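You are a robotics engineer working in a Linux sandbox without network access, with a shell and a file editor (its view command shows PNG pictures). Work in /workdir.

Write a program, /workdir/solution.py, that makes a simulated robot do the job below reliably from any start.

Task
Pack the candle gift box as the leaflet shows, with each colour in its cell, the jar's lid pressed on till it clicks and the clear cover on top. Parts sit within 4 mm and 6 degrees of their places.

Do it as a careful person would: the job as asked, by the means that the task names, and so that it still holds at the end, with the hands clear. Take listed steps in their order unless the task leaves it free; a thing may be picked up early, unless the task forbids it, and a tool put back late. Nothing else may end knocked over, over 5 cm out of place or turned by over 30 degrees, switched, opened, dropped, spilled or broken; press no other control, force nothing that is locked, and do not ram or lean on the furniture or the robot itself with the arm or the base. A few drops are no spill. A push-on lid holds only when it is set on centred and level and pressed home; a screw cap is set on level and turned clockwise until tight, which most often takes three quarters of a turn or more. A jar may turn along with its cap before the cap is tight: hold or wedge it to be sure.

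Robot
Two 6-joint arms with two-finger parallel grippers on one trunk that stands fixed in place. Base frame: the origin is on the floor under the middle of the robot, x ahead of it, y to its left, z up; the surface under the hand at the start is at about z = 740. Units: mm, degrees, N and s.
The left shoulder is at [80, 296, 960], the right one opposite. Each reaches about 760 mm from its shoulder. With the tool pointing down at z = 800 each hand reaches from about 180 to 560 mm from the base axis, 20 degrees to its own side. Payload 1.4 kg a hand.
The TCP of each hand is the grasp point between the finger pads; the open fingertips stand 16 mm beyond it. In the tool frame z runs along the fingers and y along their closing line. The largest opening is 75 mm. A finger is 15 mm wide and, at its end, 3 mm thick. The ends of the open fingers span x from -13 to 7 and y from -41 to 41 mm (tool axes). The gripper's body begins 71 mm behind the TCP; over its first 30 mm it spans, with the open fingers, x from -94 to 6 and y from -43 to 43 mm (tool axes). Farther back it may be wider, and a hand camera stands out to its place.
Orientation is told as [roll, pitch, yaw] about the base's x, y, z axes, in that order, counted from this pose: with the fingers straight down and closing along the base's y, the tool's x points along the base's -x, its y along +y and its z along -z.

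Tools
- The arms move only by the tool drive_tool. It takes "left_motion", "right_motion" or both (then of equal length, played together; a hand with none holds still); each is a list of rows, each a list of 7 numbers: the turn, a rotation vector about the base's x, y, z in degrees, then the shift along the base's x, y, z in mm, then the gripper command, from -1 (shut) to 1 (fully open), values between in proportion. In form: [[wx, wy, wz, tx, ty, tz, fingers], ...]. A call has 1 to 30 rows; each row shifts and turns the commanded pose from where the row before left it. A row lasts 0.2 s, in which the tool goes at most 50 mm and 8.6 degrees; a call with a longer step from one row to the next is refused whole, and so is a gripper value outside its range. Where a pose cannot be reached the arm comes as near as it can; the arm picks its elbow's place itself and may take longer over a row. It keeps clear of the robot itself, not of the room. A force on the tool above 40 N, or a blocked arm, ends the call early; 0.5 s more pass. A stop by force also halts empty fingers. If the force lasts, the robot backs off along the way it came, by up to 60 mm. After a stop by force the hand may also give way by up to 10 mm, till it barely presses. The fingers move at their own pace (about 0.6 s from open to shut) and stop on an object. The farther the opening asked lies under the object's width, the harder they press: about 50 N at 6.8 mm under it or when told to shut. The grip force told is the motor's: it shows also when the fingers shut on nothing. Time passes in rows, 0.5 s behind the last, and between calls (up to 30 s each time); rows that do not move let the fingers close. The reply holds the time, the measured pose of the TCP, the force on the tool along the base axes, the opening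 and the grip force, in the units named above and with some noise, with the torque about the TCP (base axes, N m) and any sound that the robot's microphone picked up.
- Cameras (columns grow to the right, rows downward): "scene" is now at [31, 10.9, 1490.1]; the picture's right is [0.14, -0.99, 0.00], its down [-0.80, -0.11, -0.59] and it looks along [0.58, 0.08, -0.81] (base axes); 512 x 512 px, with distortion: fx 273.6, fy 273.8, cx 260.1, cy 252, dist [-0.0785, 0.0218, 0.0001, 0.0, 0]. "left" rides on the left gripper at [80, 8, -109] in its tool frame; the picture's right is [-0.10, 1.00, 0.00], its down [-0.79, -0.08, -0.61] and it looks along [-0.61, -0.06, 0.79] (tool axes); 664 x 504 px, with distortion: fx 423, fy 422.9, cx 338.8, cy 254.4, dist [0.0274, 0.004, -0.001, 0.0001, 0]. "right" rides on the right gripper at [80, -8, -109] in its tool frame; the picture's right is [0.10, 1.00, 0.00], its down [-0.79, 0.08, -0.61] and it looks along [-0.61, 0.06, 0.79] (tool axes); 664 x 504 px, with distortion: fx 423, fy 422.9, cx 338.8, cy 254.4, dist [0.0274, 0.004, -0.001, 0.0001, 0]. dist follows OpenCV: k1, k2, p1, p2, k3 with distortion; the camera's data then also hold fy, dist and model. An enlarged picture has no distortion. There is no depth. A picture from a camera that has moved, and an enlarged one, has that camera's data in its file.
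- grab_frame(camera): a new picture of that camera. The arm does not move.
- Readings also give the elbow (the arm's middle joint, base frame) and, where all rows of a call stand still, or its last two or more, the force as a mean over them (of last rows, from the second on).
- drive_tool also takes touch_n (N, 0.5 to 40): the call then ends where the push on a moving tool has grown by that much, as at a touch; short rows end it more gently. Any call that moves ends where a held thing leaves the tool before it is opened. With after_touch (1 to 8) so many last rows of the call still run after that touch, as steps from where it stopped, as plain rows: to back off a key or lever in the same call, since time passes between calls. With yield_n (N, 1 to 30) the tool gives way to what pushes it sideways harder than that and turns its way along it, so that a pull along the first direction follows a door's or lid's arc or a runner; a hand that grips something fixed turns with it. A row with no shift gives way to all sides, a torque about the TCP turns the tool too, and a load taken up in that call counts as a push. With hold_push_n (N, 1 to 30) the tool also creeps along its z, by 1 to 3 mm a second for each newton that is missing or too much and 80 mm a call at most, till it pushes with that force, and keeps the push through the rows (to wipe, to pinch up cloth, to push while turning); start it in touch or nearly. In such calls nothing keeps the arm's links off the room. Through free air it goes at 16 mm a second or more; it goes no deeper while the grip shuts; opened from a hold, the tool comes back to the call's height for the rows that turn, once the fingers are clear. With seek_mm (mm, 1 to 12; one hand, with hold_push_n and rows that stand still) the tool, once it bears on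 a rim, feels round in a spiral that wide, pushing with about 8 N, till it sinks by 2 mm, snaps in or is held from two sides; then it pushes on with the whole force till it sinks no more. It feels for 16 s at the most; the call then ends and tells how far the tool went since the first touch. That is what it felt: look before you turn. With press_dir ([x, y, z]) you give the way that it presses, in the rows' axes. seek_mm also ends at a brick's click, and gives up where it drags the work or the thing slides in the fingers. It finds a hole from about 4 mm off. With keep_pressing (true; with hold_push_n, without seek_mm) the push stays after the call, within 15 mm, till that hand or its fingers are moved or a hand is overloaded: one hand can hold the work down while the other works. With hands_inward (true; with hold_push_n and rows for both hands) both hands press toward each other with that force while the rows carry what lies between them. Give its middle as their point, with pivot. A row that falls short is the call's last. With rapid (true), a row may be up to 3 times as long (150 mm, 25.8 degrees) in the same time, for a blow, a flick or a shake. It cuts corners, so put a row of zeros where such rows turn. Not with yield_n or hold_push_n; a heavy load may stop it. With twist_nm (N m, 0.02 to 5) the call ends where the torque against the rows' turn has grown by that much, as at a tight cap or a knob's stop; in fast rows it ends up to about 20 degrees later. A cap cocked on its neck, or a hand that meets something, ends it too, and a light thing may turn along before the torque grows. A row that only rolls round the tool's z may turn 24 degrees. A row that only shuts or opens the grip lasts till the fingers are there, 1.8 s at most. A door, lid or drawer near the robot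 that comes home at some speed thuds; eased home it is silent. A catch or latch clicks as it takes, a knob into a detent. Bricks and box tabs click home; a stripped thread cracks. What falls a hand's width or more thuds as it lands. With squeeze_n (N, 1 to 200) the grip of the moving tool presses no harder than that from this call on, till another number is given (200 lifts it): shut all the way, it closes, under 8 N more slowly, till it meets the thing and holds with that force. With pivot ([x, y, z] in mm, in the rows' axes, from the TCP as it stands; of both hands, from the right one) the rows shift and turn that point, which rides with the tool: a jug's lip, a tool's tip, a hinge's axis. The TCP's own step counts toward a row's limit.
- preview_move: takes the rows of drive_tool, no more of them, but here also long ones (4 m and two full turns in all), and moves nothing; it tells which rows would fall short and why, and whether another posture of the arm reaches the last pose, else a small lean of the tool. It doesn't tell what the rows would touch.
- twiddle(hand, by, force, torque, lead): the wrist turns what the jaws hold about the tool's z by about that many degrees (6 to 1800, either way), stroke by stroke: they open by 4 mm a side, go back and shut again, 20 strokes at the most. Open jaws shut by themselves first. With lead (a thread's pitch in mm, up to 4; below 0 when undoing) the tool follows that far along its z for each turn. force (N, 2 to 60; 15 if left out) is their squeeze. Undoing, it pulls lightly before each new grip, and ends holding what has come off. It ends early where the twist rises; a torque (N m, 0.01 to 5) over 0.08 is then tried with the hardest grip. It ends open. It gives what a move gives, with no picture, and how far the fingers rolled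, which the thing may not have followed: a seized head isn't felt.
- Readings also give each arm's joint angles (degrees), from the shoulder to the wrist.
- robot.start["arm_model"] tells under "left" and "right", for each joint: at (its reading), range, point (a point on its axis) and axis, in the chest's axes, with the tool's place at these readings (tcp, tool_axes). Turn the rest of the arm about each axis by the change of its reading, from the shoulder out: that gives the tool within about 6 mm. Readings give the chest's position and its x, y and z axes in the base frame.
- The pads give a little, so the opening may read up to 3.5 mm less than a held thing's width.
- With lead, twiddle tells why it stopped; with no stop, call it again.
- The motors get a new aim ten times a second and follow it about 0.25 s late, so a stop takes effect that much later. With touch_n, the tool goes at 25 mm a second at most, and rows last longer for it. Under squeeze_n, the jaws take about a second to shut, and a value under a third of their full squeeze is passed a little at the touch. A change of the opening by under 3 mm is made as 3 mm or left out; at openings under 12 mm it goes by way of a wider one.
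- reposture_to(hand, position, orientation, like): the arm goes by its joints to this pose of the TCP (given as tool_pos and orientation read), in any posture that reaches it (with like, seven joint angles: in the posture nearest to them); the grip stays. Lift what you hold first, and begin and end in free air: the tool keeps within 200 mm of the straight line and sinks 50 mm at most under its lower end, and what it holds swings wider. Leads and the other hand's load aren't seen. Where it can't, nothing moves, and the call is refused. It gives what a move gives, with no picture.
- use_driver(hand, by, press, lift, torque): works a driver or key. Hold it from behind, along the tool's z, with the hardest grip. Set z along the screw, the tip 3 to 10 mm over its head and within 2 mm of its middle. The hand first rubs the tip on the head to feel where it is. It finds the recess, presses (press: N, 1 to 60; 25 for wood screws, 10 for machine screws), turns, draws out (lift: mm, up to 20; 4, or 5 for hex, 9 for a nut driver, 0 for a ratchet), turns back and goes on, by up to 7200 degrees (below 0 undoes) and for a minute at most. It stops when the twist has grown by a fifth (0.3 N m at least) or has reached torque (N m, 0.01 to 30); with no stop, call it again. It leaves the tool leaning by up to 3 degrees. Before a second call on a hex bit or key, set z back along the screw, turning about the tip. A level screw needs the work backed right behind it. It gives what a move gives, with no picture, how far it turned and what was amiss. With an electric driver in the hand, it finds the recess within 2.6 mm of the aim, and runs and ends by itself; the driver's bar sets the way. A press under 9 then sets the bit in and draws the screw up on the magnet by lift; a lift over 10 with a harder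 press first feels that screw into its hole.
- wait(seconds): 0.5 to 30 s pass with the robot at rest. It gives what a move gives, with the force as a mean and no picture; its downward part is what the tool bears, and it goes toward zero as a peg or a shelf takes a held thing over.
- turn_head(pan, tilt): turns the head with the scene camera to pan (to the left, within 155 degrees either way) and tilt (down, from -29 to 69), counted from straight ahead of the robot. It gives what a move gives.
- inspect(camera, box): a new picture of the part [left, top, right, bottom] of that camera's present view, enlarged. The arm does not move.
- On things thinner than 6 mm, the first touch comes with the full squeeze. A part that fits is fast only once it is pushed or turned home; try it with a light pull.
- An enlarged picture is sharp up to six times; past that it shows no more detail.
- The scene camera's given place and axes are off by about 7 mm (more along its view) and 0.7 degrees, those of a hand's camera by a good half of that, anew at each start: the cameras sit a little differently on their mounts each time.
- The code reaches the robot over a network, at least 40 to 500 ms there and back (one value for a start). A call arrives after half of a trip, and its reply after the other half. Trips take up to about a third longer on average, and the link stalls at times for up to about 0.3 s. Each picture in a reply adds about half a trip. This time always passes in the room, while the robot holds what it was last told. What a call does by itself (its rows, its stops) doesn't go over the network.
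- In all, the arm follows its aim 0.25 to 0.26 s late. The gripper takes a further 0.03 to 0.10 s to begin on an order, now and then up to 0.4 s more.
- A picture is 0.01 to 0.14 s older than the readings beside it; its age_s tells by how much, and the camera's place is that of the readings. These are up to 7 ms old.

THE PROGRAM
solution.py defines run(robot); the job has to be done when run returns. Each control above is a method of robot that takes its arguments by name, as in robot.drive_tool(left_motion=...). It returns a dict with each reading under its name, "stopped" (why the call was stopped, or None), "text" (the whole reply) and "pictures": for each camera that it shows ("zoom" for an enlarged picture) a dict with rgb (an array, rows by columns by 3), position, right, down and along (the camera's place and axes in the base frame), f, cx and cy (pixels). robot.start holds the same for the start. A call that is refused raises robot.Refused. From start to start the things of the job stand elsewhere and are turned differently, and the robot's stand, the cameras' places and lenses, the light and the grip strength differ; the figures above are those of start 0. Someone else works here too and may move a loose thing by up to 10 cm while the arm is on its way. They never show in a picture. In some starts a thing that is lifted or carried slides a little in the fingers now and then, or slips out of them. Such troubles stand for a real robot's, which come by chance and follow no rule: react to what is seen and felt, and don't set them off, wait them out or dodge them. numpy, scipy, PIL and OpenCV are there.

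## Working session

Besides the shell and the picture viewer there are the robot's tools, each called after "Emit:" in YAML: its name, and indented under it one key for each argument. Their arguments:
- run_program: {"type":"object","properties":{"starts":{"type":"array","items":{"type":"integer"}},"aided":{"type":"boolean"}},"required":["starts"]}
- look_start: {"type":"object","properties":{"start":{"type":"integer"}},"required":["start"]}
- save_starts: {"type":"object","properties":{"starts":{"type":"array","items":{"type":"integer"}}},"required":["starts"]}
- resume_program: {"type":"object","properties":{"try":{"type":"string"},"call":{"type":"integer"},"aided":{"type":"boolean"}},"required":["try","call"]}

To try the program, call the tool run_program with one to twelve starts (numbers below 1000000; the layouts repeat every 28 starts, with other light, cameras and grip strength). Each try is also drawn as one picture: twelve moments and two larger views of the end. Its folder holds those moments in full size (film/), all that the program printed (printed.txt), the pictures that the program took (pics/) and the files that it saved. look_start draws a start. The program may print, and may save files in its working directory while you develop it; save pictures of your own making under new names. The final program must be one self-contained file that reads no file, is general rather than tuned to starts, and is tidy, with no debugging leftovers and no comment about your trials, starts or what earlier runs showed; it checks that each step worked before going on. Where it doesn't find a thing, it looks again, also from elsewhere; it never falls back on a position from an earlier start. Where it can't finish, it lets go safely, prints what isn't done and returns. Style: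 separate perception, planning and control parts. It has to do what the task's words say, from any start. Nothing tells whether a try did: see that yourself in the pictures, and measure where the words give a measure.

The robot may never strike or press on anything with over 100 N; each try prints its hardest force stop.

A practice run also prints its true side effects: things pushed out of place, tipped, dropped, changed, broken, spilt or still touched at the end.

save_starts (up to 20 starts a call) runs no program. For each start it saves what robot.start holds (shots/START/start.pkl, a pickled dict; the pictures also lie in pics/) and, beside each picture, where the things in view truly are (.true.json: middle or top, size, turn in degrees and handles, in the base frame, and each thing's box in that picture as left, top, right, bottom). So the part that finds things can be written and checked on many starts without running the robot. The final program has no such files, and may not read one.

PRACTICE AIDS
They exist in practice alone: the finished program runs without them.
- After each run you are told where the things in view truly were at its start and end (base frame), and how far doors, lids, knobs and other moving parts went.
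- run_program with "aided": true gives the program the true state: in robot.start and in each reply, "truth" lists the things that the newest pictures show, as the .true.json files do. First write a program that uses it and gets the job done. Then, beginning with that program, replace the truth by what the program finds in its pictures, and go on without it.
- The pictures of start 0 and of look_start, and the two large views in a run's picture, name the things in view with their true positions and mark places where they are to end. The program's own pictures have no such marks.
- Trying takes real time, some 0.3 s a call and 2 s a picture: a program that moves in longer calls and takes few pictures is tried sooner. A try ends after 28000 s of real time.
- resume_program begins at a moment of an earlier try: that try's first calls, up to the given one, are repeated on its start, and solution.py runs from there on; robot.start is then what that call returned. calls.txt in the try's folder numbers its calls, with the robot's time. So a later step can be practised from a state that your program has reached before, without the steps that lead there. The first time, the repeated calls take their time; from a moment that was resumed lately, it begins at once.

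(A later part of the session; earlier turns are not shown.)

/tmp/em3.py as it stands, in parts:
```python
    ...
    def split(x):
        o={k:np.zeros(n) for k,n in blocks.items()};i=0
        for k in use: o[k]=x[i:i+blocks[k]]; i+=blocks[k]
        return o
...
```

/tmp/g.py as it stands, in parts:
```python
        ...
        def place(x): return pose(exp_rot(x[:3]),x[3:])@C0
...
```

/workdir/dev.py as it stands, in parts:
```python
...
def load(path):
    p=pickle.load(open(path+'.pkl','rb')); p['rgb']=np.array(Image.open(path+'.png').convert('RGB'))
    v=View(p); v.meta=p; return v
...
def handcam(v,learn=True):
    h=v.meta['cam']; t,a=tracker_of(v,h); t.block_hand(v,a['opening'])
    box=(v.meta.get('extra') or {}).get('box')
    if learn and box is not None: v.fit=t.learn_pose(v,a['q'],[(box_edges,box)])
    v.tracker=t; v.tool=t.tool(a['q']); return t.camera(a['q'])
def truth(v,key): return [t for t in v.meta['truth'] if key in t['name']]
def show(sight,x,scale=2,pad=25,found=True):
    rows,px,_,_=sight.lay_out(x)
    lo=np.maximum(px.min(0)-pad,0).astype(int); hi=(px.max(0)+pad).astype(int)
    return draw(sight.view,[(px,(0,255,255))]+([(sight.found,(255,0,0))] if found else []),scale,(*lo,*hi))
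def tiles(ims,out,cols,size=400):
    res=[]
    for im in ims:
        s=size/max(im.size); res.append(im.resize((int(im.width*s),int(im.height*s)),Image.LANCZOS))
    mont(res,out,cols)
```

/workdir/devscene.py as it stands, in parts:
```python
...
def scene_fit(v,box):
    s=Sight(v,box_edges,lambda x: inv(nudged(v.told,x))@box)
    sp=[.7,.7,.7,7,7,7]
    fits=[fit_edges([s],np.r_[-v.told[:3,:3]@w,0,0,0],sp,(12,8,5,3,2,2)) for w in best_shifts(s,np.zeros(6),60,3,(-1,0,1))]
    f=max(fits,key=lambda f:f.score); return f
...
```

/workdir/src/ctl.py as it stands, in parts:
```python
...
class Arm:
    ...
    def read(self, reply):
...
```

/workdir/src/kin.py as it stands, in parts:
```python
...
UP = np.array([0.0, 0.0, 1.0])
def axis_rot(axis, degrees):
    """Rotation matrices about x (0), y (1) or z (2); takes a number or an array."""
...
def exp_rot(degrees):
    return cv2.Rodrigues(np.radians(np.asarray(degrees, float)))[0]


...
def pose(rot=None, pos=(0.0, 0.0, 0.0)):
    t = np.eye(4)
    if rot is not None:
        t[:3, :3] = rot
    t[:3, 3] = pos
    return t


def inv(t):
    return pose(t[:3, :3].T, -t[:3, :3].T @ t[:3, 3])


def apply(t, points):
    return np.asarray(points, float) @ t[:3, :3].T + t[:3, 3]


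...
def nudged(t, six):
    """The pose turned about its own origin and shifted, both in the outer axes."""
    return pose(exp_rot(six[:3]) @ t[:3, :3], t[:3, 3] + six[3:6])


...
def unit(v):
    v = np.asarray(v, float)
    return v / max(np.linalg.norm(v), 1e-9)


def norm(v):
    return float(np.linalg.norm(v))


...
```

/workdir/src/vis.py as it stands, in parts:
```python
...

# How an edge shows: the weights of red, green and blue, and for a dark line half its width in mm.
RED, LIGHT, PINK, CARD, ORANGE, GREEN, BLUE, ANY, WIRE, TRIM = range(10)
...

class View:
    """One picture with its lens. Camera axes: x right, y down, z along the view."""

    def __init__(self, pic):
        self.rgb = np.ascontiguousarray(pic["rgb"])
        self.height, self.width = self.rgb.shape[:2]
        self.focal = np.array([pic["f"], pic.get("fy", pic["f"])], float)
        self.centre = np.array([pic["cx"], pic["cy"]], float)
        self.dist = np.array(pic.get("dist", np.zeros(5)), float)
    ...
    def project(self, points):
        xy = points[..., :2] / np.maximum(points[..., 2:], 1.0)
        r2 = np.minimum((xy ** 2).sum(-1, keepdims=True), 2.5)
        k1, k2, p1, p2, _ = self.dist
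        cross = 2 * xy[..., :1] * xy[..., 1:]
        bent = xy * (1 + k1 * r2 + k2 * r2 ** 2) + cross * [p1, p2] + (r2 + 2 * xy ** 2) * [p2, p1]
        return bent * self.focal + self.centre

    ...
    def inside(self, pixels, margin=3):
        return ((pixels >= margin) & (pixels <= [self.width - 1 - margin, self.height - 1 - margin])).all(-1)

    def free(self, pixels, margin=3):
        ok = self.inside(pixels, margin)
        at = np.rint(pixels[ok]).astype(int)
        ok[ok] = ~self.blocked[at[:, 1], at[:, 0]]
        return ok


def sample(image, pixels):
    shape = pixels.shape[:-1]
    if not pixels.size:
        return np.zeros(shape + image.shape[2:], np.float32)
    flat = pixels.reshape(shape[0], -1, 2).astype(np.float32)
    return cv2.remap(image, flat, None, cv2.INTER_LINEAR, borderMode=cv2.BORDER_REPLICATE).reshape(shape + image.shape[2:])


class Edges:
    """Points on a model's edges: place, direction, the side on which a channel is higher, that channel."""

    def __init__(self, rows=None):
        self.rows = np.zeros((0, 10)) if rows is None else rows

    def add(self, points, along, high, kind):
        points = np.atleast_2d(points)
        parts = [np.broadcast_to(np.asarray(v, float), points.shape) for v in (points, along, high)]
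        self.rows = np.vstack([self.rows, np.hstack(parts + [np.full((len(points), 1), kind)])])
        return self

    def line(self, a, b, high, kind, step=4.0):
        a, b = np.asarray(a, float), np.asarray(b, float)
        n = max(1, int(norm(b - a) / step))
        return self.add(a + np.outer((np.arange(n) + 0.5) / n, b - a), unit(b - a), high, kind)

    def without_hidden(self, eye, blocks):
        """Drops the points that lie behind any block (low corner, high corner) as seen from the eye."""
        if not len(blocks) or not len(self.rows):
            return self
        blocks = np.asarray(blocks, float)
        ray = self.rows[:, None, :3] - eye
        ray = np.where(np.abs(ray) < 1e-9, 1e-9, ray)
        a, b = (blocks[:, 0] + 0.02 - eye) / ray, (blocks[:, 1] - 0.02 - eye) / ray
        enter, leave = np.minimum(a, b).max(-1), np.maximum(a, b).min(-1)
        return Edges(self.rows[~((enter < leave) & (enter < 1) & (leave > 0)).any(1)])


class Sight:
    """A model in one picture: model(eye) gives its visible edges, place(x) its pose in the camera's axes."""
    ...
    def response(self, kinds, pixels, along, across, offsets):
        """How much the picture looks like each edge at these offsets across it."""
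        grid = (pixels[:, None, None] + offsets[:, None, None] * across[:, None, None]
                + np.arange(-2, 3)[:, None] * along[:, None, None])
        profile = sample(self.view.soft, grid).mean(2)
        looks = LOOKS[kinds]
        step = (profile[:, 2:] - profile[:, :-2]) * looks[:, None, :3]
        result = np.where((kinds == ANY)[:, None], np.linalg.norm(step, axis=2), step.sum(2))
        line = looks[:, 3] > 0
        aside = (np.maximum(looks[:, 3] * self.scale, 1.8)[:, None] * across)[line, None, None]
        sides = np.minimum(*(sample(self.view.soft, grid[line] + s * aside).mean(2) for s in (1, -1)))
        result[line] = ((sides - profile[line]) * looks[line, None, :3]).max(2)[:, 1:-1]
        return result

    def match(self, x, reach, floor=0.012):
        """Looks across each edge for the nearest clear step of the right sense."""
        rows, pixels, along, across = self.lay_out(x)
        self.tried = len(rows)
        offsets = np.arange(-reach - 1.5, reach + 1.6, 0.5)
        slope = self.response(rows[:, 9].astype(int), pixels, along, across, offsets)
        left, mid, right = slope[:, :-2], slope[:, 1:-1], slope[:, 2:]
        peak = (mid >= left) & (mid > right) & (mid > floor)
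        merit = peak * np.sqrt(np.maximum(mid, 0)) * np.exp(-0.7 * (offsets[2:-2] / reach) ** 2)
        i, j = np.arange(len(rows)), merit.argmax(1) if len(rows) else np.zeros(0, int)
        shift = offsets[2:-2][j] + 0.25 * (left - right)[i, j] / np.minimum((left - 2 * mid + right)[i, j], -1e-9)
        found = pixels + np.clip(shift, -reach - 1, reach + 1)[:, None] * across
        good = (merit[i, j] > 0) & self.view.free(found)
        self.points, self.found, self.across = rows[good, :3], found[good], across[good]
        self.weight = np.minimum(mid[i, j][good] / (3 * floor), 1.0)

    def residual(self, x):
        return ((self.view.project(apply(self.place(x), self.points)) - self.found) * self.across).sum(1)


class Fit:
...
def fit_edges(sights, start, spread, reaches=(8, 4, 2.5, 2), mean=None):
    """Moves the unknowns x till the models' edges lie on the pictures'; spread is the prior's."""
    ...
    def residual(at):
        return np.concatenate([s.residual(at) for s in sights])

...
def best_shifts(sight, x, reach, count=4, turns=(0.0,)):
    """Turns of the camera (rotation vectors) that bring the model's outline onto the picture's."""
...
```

View /tmp/m1.png

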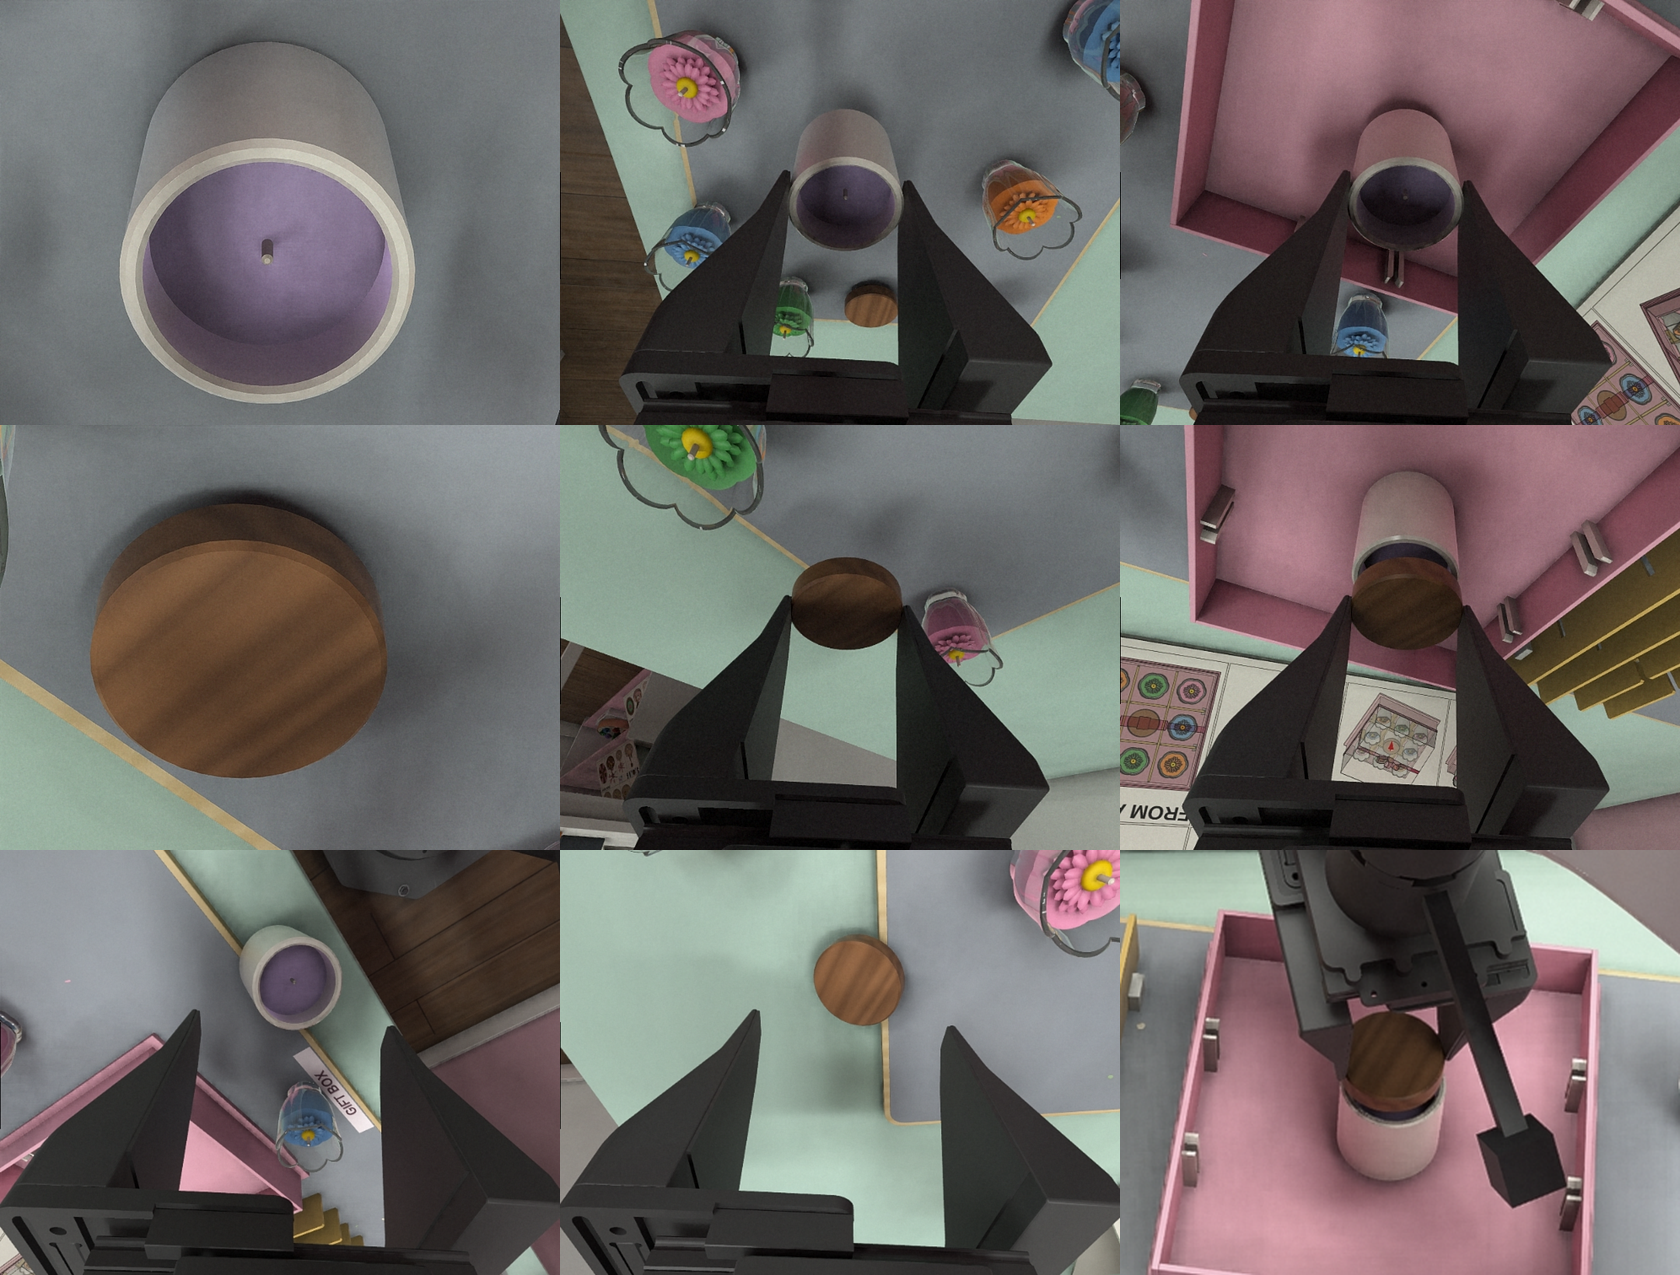

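View /tmp/m2.png

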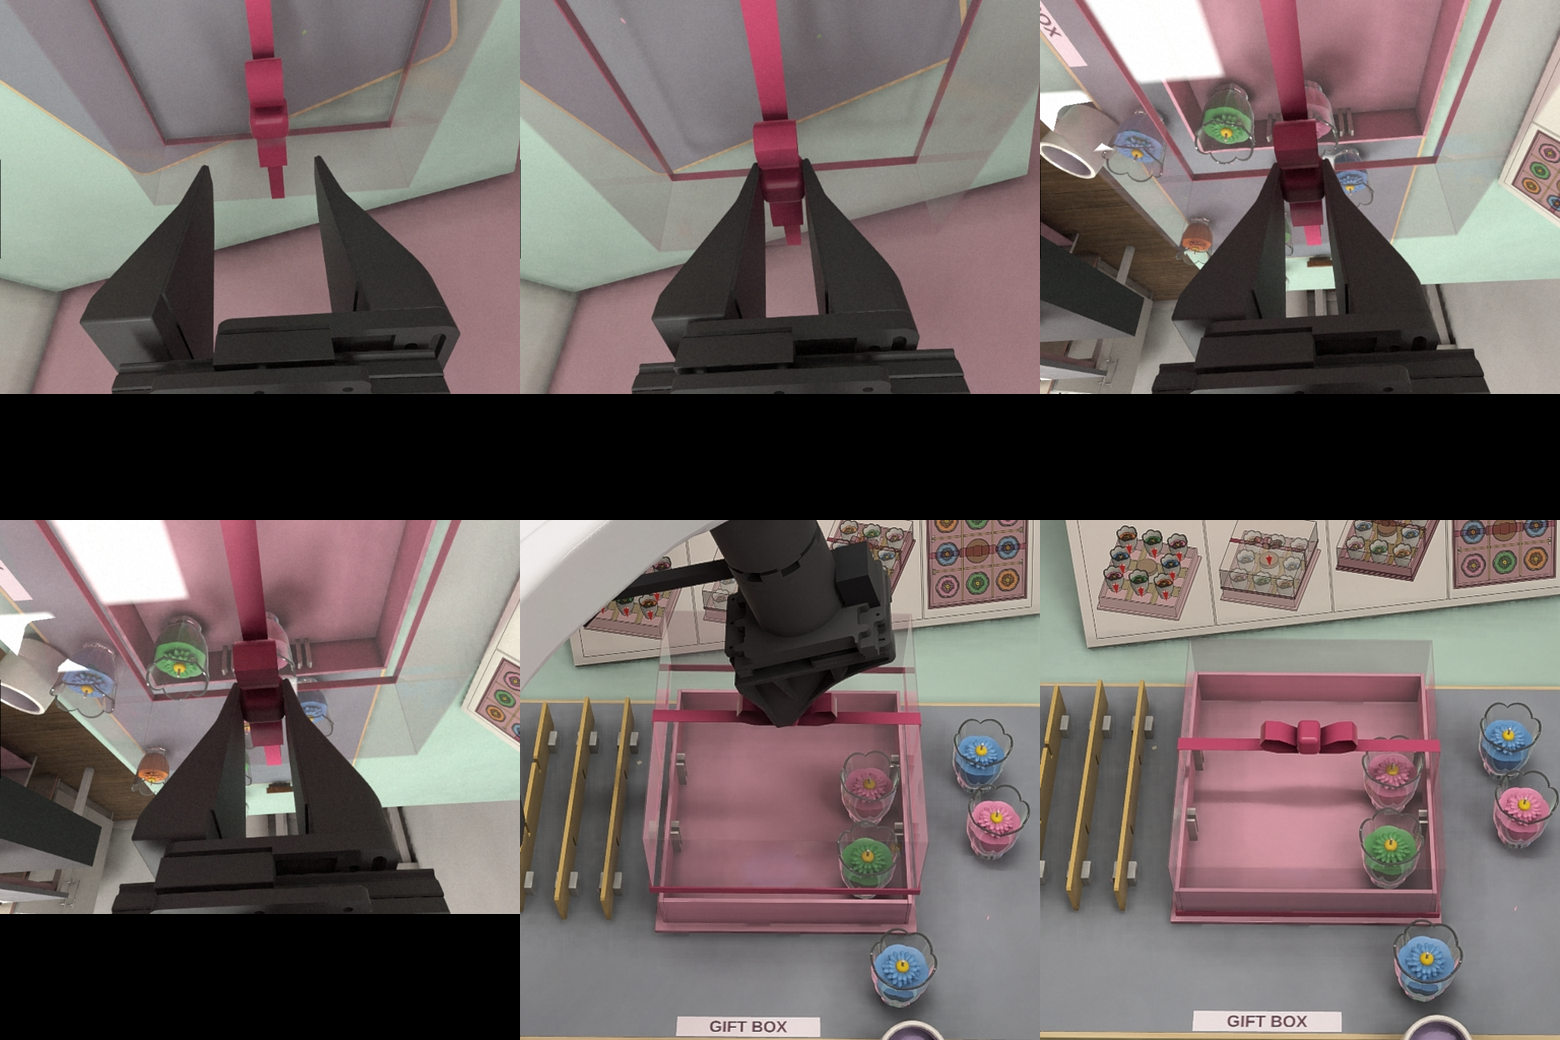

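```bash
cd /workdir; python3 - <<'E'
import re
t=open('src/vis.py').read()
a=t.index('# How an edge shows'); b=t.index('class View')
t=t[:a]+'''# How an edge shows: the weights of red, green and blue, and for a line half its width in mm.
RED, LIGHT, PINK, CARD, ORANGE, GREEN, BLUE, YELLOW, PALE, COOL, ANY, WIRE, TRIM = range(13)
LOOKS = np.array([[1, 0, 0, 0], [0.33, 0.33, 0.33, 0], [1.5, -1.5, 0, 0], [0, 1.5, -1.5, 0], [1, 0, -1, 0],
                  [-0.7, 1.2, -0.6, 0], [-1.2, 0, 1.2, 0], [0.3, 0.8, -0.9, 0], [0, 1, 0, 0], [0, 0, 1, 0],
                  [0.45, 0.45, 0.45, 0], [0.4, 0.4, 0.4, 1.3], [0, 0.6, 0, 2.6]], np.float32)


'''+t[b:]
a=t.index('        line = looks[:, 3] > 0'); b=t.index('    def match')
t=t[:a]+'''        for kind in (WIRE, TRIM):
            line = kinds == kind
            if line.any():
                aside = (np.maximum(LOOKS[kind, 3] * self.scale, 1.8)[:, None] * across)[line, None, None]
                one, two = ((sample(self.view.soft, grid[line] + s * aside).mean(2) - profile[line]) * LOOKS[kind, :3]
                            for s in (1, -1))
                depth = np.minimum(one, two).max(2)
                if kind == WIRE:
                    depth = np.sqrt(np.maximum((one * two).sum(2), 0)) * np.exp(-(saturation(profile[line]) / 0.4) ** 2)
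                result[line] = depth[:, 1:-1]
        return result

'''+t[b:]
t=t.replace('''class Edges:''','''def saturation(colours):
    return np.ptp(colours, axis=-1) / (colours.max(-1) + 0.03)


class Edges:''')
t=t.replace('''    def without_hidden''','''    def ring(self, radius, z, high, kind, keep=None, step=2.5):
        """A level circle; high counts outward and upward, and keep(outward directions) picks its points."""
        angles = np.linspace(0, 2 * math.pi, max(12, int(2 * math.pi * radius / step)), endpoint=False)
        out = np.stack([np.cos(angles), np.sin(angles), 0 * angles], 1)
        out = out if keep is None else out[keep(out)]
        return self.add(out * radius + UP * z, out[:, [1, 0, 2]] * [-1, 1, 0], out * high[0] + UP * high[1], kind)

    def outline(self, eye, profile, kind, sense=1, step=2.5):
        """The outline of a convex round body (radius, z from the foot up); sense 1: the channel is higher inside."""
        profile = np.asarray(profile, float)
        faces = [(0.0, -1.0)] + [unit([b[1] - a[1], a[0] - b[0]]) for a, b in zip(profile, profile[1:])] + [(0.0, 1.0)]
        for (radius, z), below, above in zip(profile, faces, faces[1:]):
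            def facing(out, face):
                return (out @ eye - radius) * face[0] + (eye[2] - z) * face[1]
            self.ring(radius, z, -sense * unit(np.add(below, above)), kind,
                      lambda out: facing(out, below) * facing(out, above) < 0, step)
        for a, b, face in zip(profile, profile[1:], faces[1:]):
            cosine = (a[0] - face[1] * (eye[2] - a[1]) / face[0]) / max(norm(eye[:2]), 1e-6)
            for side in (1, -1) if abs(cosine) < 1 else ():
                out = axis_rot(2, math.degrees(math.atan2(eye[1], eye[0]) + side * math.acos(cosine)))[:, 0]
                self.line(out * a[0] + UP * a[1], out * b[0] + UP * b[1], -sense * (out * face[0] + UP * face[1]), kind, step)
        return self

    def ball(self, eye, centre, radius, kind, count=20):
        toward = unit(eye - centre)
        first = unit(np.cross(toward, [0.3, 0.5, 0.8]))
        angles = np.linspace(0, 2 * math.pi, count, endpoint=False)[:, None]
        out = np.cos(angles) * first + np.sin(angles) * np.cross(toward, first)
        return self.add(centre + radius * out, np.cross(toward, out), -out, kind)

    def without_hidden''')
t=t.replace('''        points = np.atleast_2d(points)
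        parts''','''        points = np.reshape(points, (-1, 3))
        parts''')
open('src/vis.py','w').write(t)
E
cat > cal_shape.py <<'E'
from devscene import *
def rim_edges(r0=21.8,z0=55.3):
    phi=np.radians(np.arange(1.5,360,3)); phi=phi[np.abs(np.cos(3*phi))>0.15]
    def at(p):
        g=1-np.abs(np.cos(3*p))**0.77; r=r0-1.6*g
        return np.stack([r*np.cos(p),r*np.sin(p),z0-5.1*g],1)
    al=at(phi+1e-3)-at(phi); al/=np.linalg.norm(al,axis=1,keepdims=True)
    return Edges().add(at(phi),al,UP,WIRE)
KIND={'orange':ORANGE,'green':GREEN,'blue':BLUE,'pink':PINK}
def scene_views(st):
    d=f'runs/010_start{st}/'; v=load(d+'v001_sz_box'); box=v.meta['extra']['box']; f=scene_fit(v,box)
    res=[]
    for p in sorted(glob.glob(d+'v00[1-7]*.pkl')):
        w=load(p[:-4]); w.cam=nudged(w.told,f.x); res.append(w)
    return res
E
python3 - <<'E'
from cal_shape import *
for f in sorted(glob.glob('runs/010_*/*peek*.pkl')):
    v=load(f[:-4]); print(f,[(t['name'][:9],t['centre'],t['yaw'],t['tilt'],*[ (k,t[k]) for k in t if k not in('name','centre','yaw','tilt','size','box','foot_top_z')]) for t in v.meta['truth'] if t['tilt']>3])
print(load('runs/010_start2/v036_l_covhover').meta['truth'])
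E
```

```text
runs/010_start10/v012_r_peekjar.pkl [('long card', [483.0, 179.0, 766.0], 0.0, 180), ('long card', [483.0, 146.0, 766.0], 0.0, 180)]
runs/010_start10/v013_r_peeklid.pkl [('long card', [483.0, 179.0, 766.0], 0.0, 180), ('long card', [483.0, 146.0, 766.0], 0.0, 180)]
runs/010_start13/v012_r_peektul.pkl [('long card', [483.0, 279.0, 766.0], 0.0, 180), ('long card', [483.0, 246.0, 766.0], 0.0, 180), ('green tul', [664.0, -214.0, 759.0], -90.0, 84), ('orange tu', [514.0, -364.0, 759.0], 150.0, 84), ('wooden ja', [443.0, -306.0, 755.0], -45.0, 26)]
runs/010_start13/v013_r_peektul.pkl [('long card', [483.0, 279.0, 766.0], 0.0, 180), ('long card', [483.0, 246.0, 766.0], 0.0, 180), ('green tul', [664.0, -214.0, 759.0], -90.0, 84), ('orange tu', [514.0, -364.0, 759.0], 150.0, 84), ('wooden ja', [443.0, -306.0, 755.0], -45.0, 26)]
runs/010_start13/v014_r_peekjar.pkl [('long card', [483.0, 279.0, 766.0], 0.0, 180), ('long card', [483.0, 246.0, 766.0], 0.0, 180), ('green tul', [664.0, -214.0, 759.0], -90.0, 84), ('orange tu', [514.0, -364.0, 759.0], 150.0, 84), ('wooden ja', [443.0, -306.0, 755.0], -45.0, 26)]
runs/010_start13/v015_r_peeklid.pkl [('long card', [483.0, 279.0, 766.0], 0.0, 180), ('long card', [483.0, 246.0, 766.0], 0.0, 180), ('green tul', [664.0, -214.0, 759.0], -90.0, 84), ('orange tu', [514.0, -364.0, 759.0], 150.0, 84), ('wooden ja', [443.0, -306.0, 755.0], -45.0, 26)]
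runs/010_start2/v012_r_peektul.pkl [('long card', [483.0, 179.0, 766.0], 0.0, 180), ('long card', [483.0, 146.0, 766.0], 0.0, 180), ('orange tu', [391.0, -466.0, 759.0], -170.0, 84), ('white jar', [281.0, -70.0, 769.0], -126.0, 17), ('wooden ja', [478.0, -411.0, 754.0], 153.0, 20)]
runs/010_start2/v013_r_peekjar.pkl [('long card', [483.0, 179.0, 766.0], 0.0, 180), ('long card', [483.0, 146.0, 766.0], 0.0, 180), ('orange tu', [391.0, -466.0, 759.0], -170.0, 84), ('white jar', [281.0, -70.0, 769.0], -126.0, 17), ('wooden ja', [478.0, -411.0, 754.0], 153.0, 20)]
runs/010_start2/v014_r_peeklid.pkl [('long card', [483.0, 179.0, 766.0], 0.0, 180), ('long card', [483.0, 146.0, 766.0], 0.0, 180), ('orange tu', [391.0, -466.0, 759.0], -170.0, 84), ('white jar', [281.0, -70.0, 769.0], -126.0, 17), ('wooden ja', [478.0, -411.0, 754.0], 153.0, 20)]
[{'name': 'short card divider', 'centre': [483.0, 245.0, 766.0], 'size': [172.0, 3.0, 34.0], 'yaw': 0.0, 'tilt': 0, 'foot_top_z': [749.0, 783.0]}, {'name': 'short card divider', 'centre': [483.0, 212.0, 766.0], 'size': [172.0, 3.0, 34.0], 'yaw': 0.0, 'tilt': 0, 'foot_top_z': [749.0, 783.0]}, {'name': 'long card divider', 'centre': [483.0, 179.0, 766.0], 'size': [184.0, 3.0, 34.0], 'yaw': 0.0, 'tilt': 180, 'foot_top_z': [749.0, 783.0]}, {'name': 'long card divider', 'centre': [483.0, 146.0, 766.0], 'size': [184.0, 3.0, 34.0], 'yaw': 0.0, 'tilt': 180, 'foot_top_z': [749.0, 783.0]}, {'name': 'pink tulip gift candle', 'centre': [483.0, -46.0, 781.0], 'size': [44.0, 44.0, 54.0], 'yaw': 97.0, 'tilt': 0, 'foot_top_z': [754.0, 808.0]}, {'name': 'pink tulip gift candle', 'centre': [457.0, -141.0, 776.0], 'size': [44.0, 44.0, 54.0], 'yaw': -91.0, 'tilt': 0, 'foot_top_z': [749.0, 803.0]}, {'name': 'green tulip gift candle', 'centre': [420.0, -44.0,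 781.0], 'size': [44.0, 44.0, 54.0], 'yaw': 69.0, 'tilt': 0, 'foot_top_z': [754.0, 808.0]}, {'name': 'green tulip gift candle', 'centre': [427.0, -247.0, 776.0], 'size': [44.0, 44.0, 54.0], 'yaw': -156.0, 'tilt': 0, 'foot_top_z': [749.0, 803.0]}, {'name': 'orange tulip gift candle', 'centre': [391.0, -466.0, 759.0], 'size': [44.0, 44.0, 54.0], 'yaw': -170.0, 'tilt': 84, 'foot_top_z': [726.0, 793.0]}, {'name': 'orange tulip gift candle', 'centre': [319.0, -253.0, 776.0], 'size': [44.0, 44.0, 54.0], 'yaw': 56.0, 'tilt': 0, 'foot_top_z': [749.0, 803.0]}, {'name': 'blue tulip gift candle', 'centre': [338.0, -65.0, 776.0], 'size': [44.0, 44.0, 54.0], 'yaw': -104.0, 'tilt': 0, 'foot_top_z': [749.0, 803.0]}, {'name': 'blue tulip gift candle', 'centre': [518.0, -135.0, 776.0], 'size': [44.0, 44.0, 54.0], 'yaw': -90.0, 'tilt': 0, 'foot_top_z': [749.0, 803.0]}, {'name': 'white jar candle', 'centre': [281.0, -70.0, 769.0], 'size': [46.0, 46.0, 48.0], 'yaw': -126.0, 'tilt': 17, 'foot_top_z': [737.0, 801.0]}, {'name': 'clear box cover', 'centre': [408.0, 401.0, 794.0], 'size': [188.0, 200.0, 90.0], 'yaw': 67.0, 'tilt': 0, 'foot_top_z': [749.0, 839.0], 'handles': [[408.0, 401.0, 830.0]]}, {'name': 'wooden jar lid', 'centre': [478.0, -411.0, 754.0], 'size': [46.0, 46.0, 16.0], 'yaw': 153.0, 'tilt': 20, 'foot_top_z': [735.0, 772.0]}, {'name': 'gift box board', 'centre': [448.0, 40.0, 751.0], 'size': [880.0, 300.0, 22.0], 'yaw': -90.0, 'tilt': 0, 'foot_top_z': [740.0, 762.0]}]
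```

```bash
cd /workdir; cat > /tmp/c1.py <<'E'
import sys; sys.path.insert(0,'/workdir')
from cal_shape import *
WAX=[(12.5,8),(16.3,16),(18.5,24),(19.5,34)]; BALL=(4.2,42.0)
def tul(eye,kind,wax,ball):
    e=rim_edges(); e.outline(eye,wax,kind)
    if unit(eye-UP*42)[2]>0.3: e.ball(eye,UP*ball[1],ball[0],YELLOW)
    return e
data=[]
for st in (2,10,13):
    for w in scene_views(st):
        for t in truth(w,'tulip'):
            if t['tilt']>1: continue
            P=pose(axis_rot(2,t['yaw']),np.array(t['centre'])-UP*27)
            if w.inside(w.project(apply(inv(w.cam),t['centre'])),35): data.append((w,w.cam,P,KIND[t['name'].split()[0]],[.01,.01,2,.6,.6,.01]))
ns=len(data)
for f in sorted(glob.glob('runs/010_*/*_r_tul*.pkl')+glob.glob('runs/010_*/*_r_peek*.pkl')+glob.glob('runs/010_*/*_r_cal*.pkl')):
    v=load(f[:-4]); cam=handcam(v)
    for t in truth(v,'tulip'):
        c=apply(inv(cam),t['centre'])
        if t['tilt']>1 or c[2]>220 or c[2]<50 or not v.free(v.project(c)[None],50)[0] or t['centre'][2]>790: continue
        data.append((v,cam,pose(axis_rot(2,t['yaw']),np.array(t['centre'])-UP*27),KIND[t['name'].split()[0]],[.5,.5,2,4,4,3]))
v=load('runs/010_start2/v012_r_peektul'); cam=handcam(v)
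data.append((v,cam,pose(axis_rot(2,-95)@axis_rot(1,84),(391,-466,759))@pose(None,(0,0,-27)),ORANGE,[10,10,10,5,5,4]))
for n in ('v012_r_peektul','v013_r_peektul'):
    v=load('runs/010_start13/'+n); cam=handcam(v)
print(ns,len(data))
def evalu(wax,ball,xs=None):
    out=[];
    for i,(v,cam,P,k,sp) in enumerate(data):
        s=Sight(v,lambda e:tul(e,k,wax,ball),lambda x:inv(cam)@nudged(P,x))
        if xs is None:
            st=[np.zeros(6)]
            if i>=ns:
                for w in best_shifts(s,np.zeros(6),30,3):
                    c=apply(inv(cam),P[:3,3]); st.append(np.r_[0,0,0,cam[:3,:3]@(exp_rot(w)@c-c)])
            f=max((fit_edges([s],x,sp,(8,5,3,2,2)) for x in st),key=lambda f:f.score)
        else: f=fit_edges([s],xs[i],sp,(3,2))
        s.match(f.x,3); out.append((s,f))
    return out
out=evalu(WAX,BALL)
for it in range(4):
    # per-height radial residual of the wax outline and ball
    R=[];B=[]
    for (s,f),d in zip(out,data):
        if f.share<.45: continue
        T=s.place(f.x); r=s.residual(f.x); p=s.points; rad=np.hypot(p[:,0],p[:,1]); o=p*[1,1,0]/np.maximum(rad,1e-6)[:,None]
        def sl(d): return ((s.view.project(apply(T,p+.01*d))-s.view.project(apply(T,p)))*s.across).sum(1)/.01
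        isb=rad<6; isw=(~isb)&(p[:,2]<45)
        zs=[w[1] for w in WAX]
        W=np.stack([np.interp(p[:,2],zs,e) for e in np.eye(len(zs))],1)
        A=np.c_[W*sl(o)[:,None],sl(UP)*(np.abs(p[:,2]-zs[0])<.01),sl(UP)*(np.abs(p[:,2]-zs[-1])<.01)]
        R.append(np.c_[A,r,s.weight][isw]); B.append(np.c_[sl((p-UP*BALL[1])/BALL[0]),sl(UP),r,s.weight][isb])
    def solve(M):
        M=np.vstack(M); A,r,w=M[:,:-2],M[:,-2],M[:,-1]; x=np.zeros(A.shape[1])
        for _ in range(6):
            ww=w/(1+((r+A@x)/1)**2); x=-np.linalg.solve(A.T@(A*ww[:,None])+3*np.eye(len(x)),A.T@(ww*r))
        return x
    dw=solve(R); db=solve(B)
    WAX=[(r+dw[i],z+(dw[-2] if i==0 else dw[-1] if i==len(WAX)-1 else 0)) for i,(r,z) in enumerate(WAX)]; BALL=(BALL[0]+db[0],BALL[1]+db[1])
    out=evalu(WAX,BALL,[f.x for s,f in out]); print(np.round(WAX,2).tolist(),np.round(BALL,2),np.mean([f.share for s,f in out]))
X=np.array([f.x for s,f in out]); print('scene',X[:ns].mean(0),X[:ns].std(0)); print('hand',X[ns:-1].mean(0),X[ns:-1].std(0)); print(np.array([f.share for s,f in out]))
idx=list(range(0,ns,max(1,ns//6)))[:6]+list(range(ns,len(out),max(1,(len(out)-ns)//8)))[:8]+[len(out)-1]
tiles([show(out[i][0],out[i][1].x,4,10,False) for i in idx],'/tmp/m1.png',5,330)
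E
time python3 /tmp/c1.py
```

```text
51 105
[[11.62, 8.8], [15.46, 16.0], [19.48, 24.0], [21.58, 34.45]] [ 4.56 40.77] 0.5068130840526553
[[11.45, 9.3], [15.44, 16.0], [18.8, 24.0], [24.66, 34.43]] [ 5.46 40.32] 0.43908600863456754
[[10.86, 8.95], [14.87, 16.0], [18.24, 24.0], [25.78, 34.41]] [ 6.54 40.46] 0.41381341492837964
[[10.63, 9.25], [14.31, 16.0], [17.33, 24.0], [25.61, 35.18]] [ 7.25 41.51] 0.40388817096286894
scene [-0.   -0.   -0.02 -0.08  0.3  -0.  ] [0.   0.   0.18 0.17 0.15 0.  ]
hand [-0.   -0.01 -0.01 -0.75 -0.83  0.83] [0.15 0.12 0.63 1.2  1.03 1.25]
[0.49 0.46 0.53 0.47 0.5  0.53 0.49 0.46 0.35 0.47 0.4  0.53 0.49 0.47 0.36 0.45 0.41 0.53 0.55 0.49 0.43 0.51 0.51 0.43 0.54 0.5  0.53 0.42 0.52 0.44 0.44
 0.5  0.52 0.51 0.52 0.5  0.42 0.43 0.53 0.53 0.49 0.47 0.49 0.52 0.53 0.42 0.47 0.49 0.51 0.42 0.49 0.3  0.34 0.27 0.42 0.28 0.31 0.31 0.39 0.41 0.25 0.27
 0.1  0.31 0.35 0.33 0.25 0.21 0.21 0.21 0.44 0.43 0.28 0.29 0.35 0.41 0.36 0.32 0.3  0.35 0.33 0.31 0.31 0.43 0.31 0.33 0.37 0.5  0.45 0.39 0.31 0.37 0.32
 0.45 0.35 0.41 0.5  0.35 0.3  0.29 0.39 0.25 0.31 0.24 0.31]
real	0m23.350s
user	0m22.662s
sys	0m0.773s
```

View /tmp/m1.png

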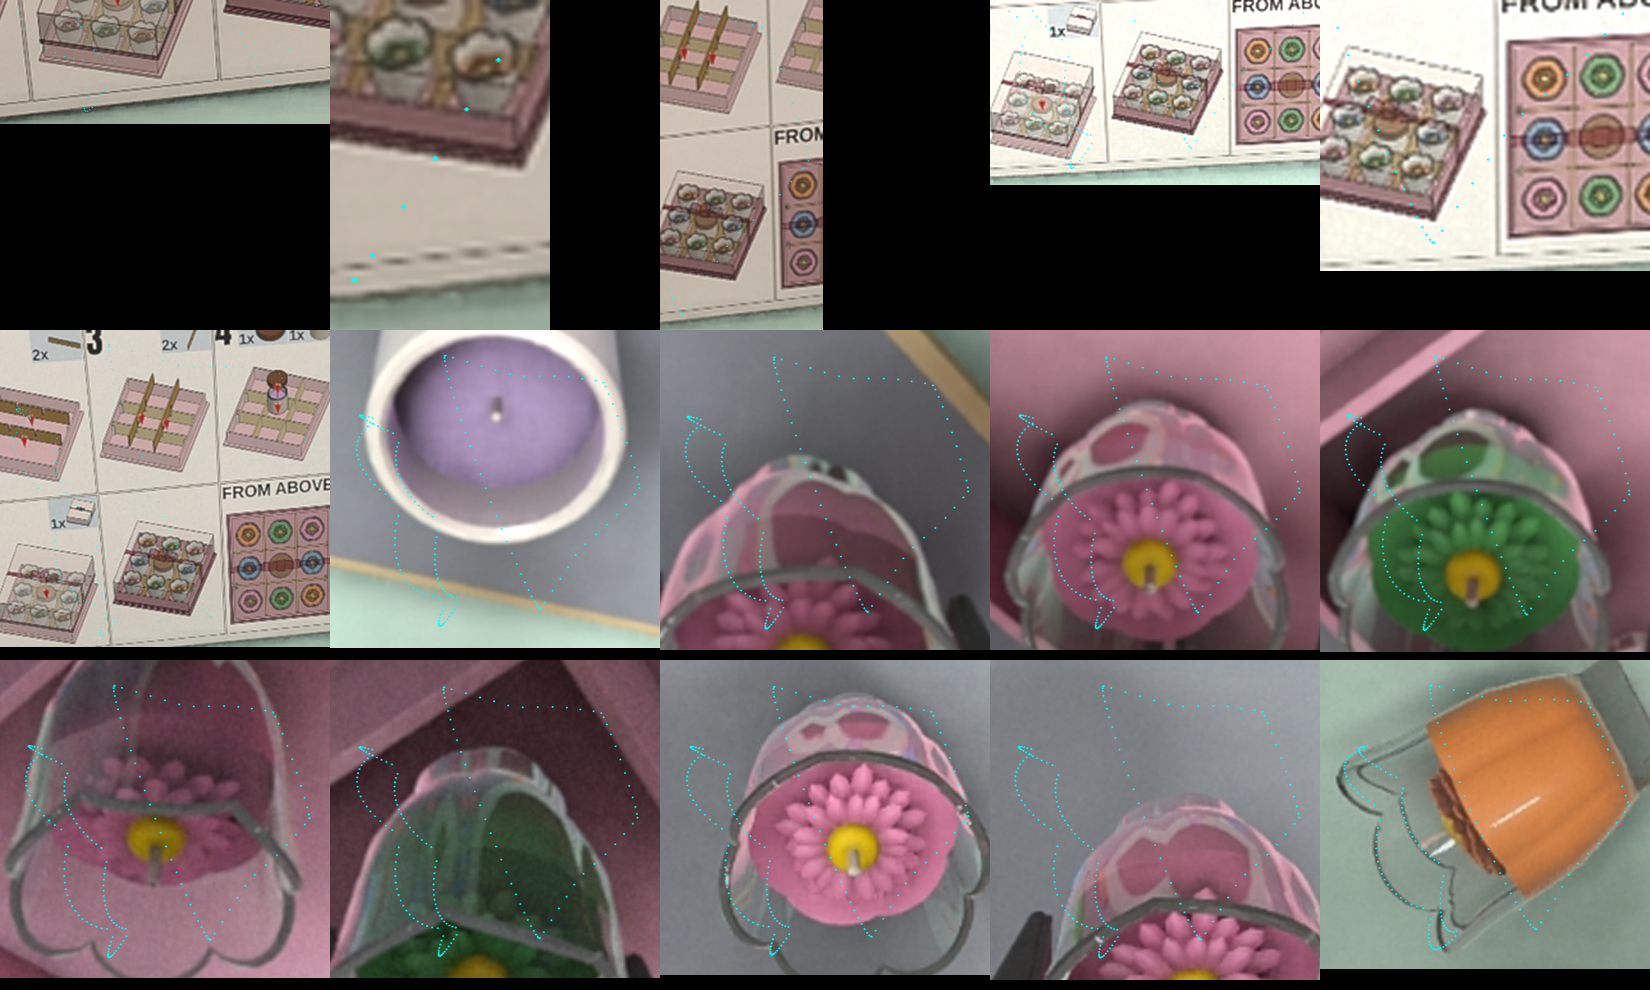

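```bash
cd /workdir; sed -i 's/lambda e:tul(e,k,wax,ball),lambda x:inv(cam)@nudged(P,x)/lambda e,k=k:tul(e,k,wax,ball),lambda x,cam=cam,P=P:inv(cam)@nudged(P,x)/' /tmp/c1.py; time python3 /tmp/c1.py
```

```text
51 105
[[12.26, 8.98], [16.23, 16.0], [18.48, 24.0], [18.53, 36.51]] [ 3.92 42.46] 0.6161668894820943
[[11.93, 9.08], [16.18, 16.0], [18.28, 24.0], [18.24, 37.01]] [ 3.92 42.5 ] 0.6219972036179966
[[11.47, 8.93], [16.15, 16.0], [17.96, 24.0], [18.19, 37.11]] [ 3.91 42.52] 0.6245540846207381
[[11.11, 8.47], [16.09, 16.0], [17.69, 24.0], [18.15, 37.18]] [ 3.91 42.53] 0.6265650947231186
scene [-0.   -0.   -0.02 -0.    0.28 -0.  ] [0.   0.   0.18 0.18 0.16 0.  ]
hand [-0.01  0.08  0.   -1.04 -0.89  1.1 ] [0.19 0.18 0.64 1.1  1.01 1.26]
[0.75 0.72 0.8  0.73 0.83 0.79 0.73 0.73 0.59 0.67 0.64 0.79 0.74 0.72 0.58 0.66 0.65 0.79 0.75 0.81 0.73 0.83 0.79 0.74 0.82 0.81 0.8  0.72 0.73 0.68 0.74
 0.77 0.82 0.8  0.79 0.73 0.66 0.73 0.79 0.79 0.81 0.71 0.81 0.77 0.77 0.65 0.73 0.81 0.77 0.65 0.79 0.58 0.57 0.43 0.63 0.45 0.48 0.47 0.61 0.6  0.36 0.52
 0.29 0.47 0.57 0.53 0.47 0.39 0.37 0.4  0.66 0.63 0.4  0.43 0.44 0.58 0.56 0.52 0.52 0.57 0.52 0.53 0.54 0.58 0.54 0.56 0.59 0.64 0.7  0.54 0.55 0.5  0.55
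 0.7  0.49 0.57 0.68 0.55 0.47 0.45 0.53 0.37 0.52 0.39 0.27]
real	0m25.226s
user	0m24.898s
sys	0m0.450s
```

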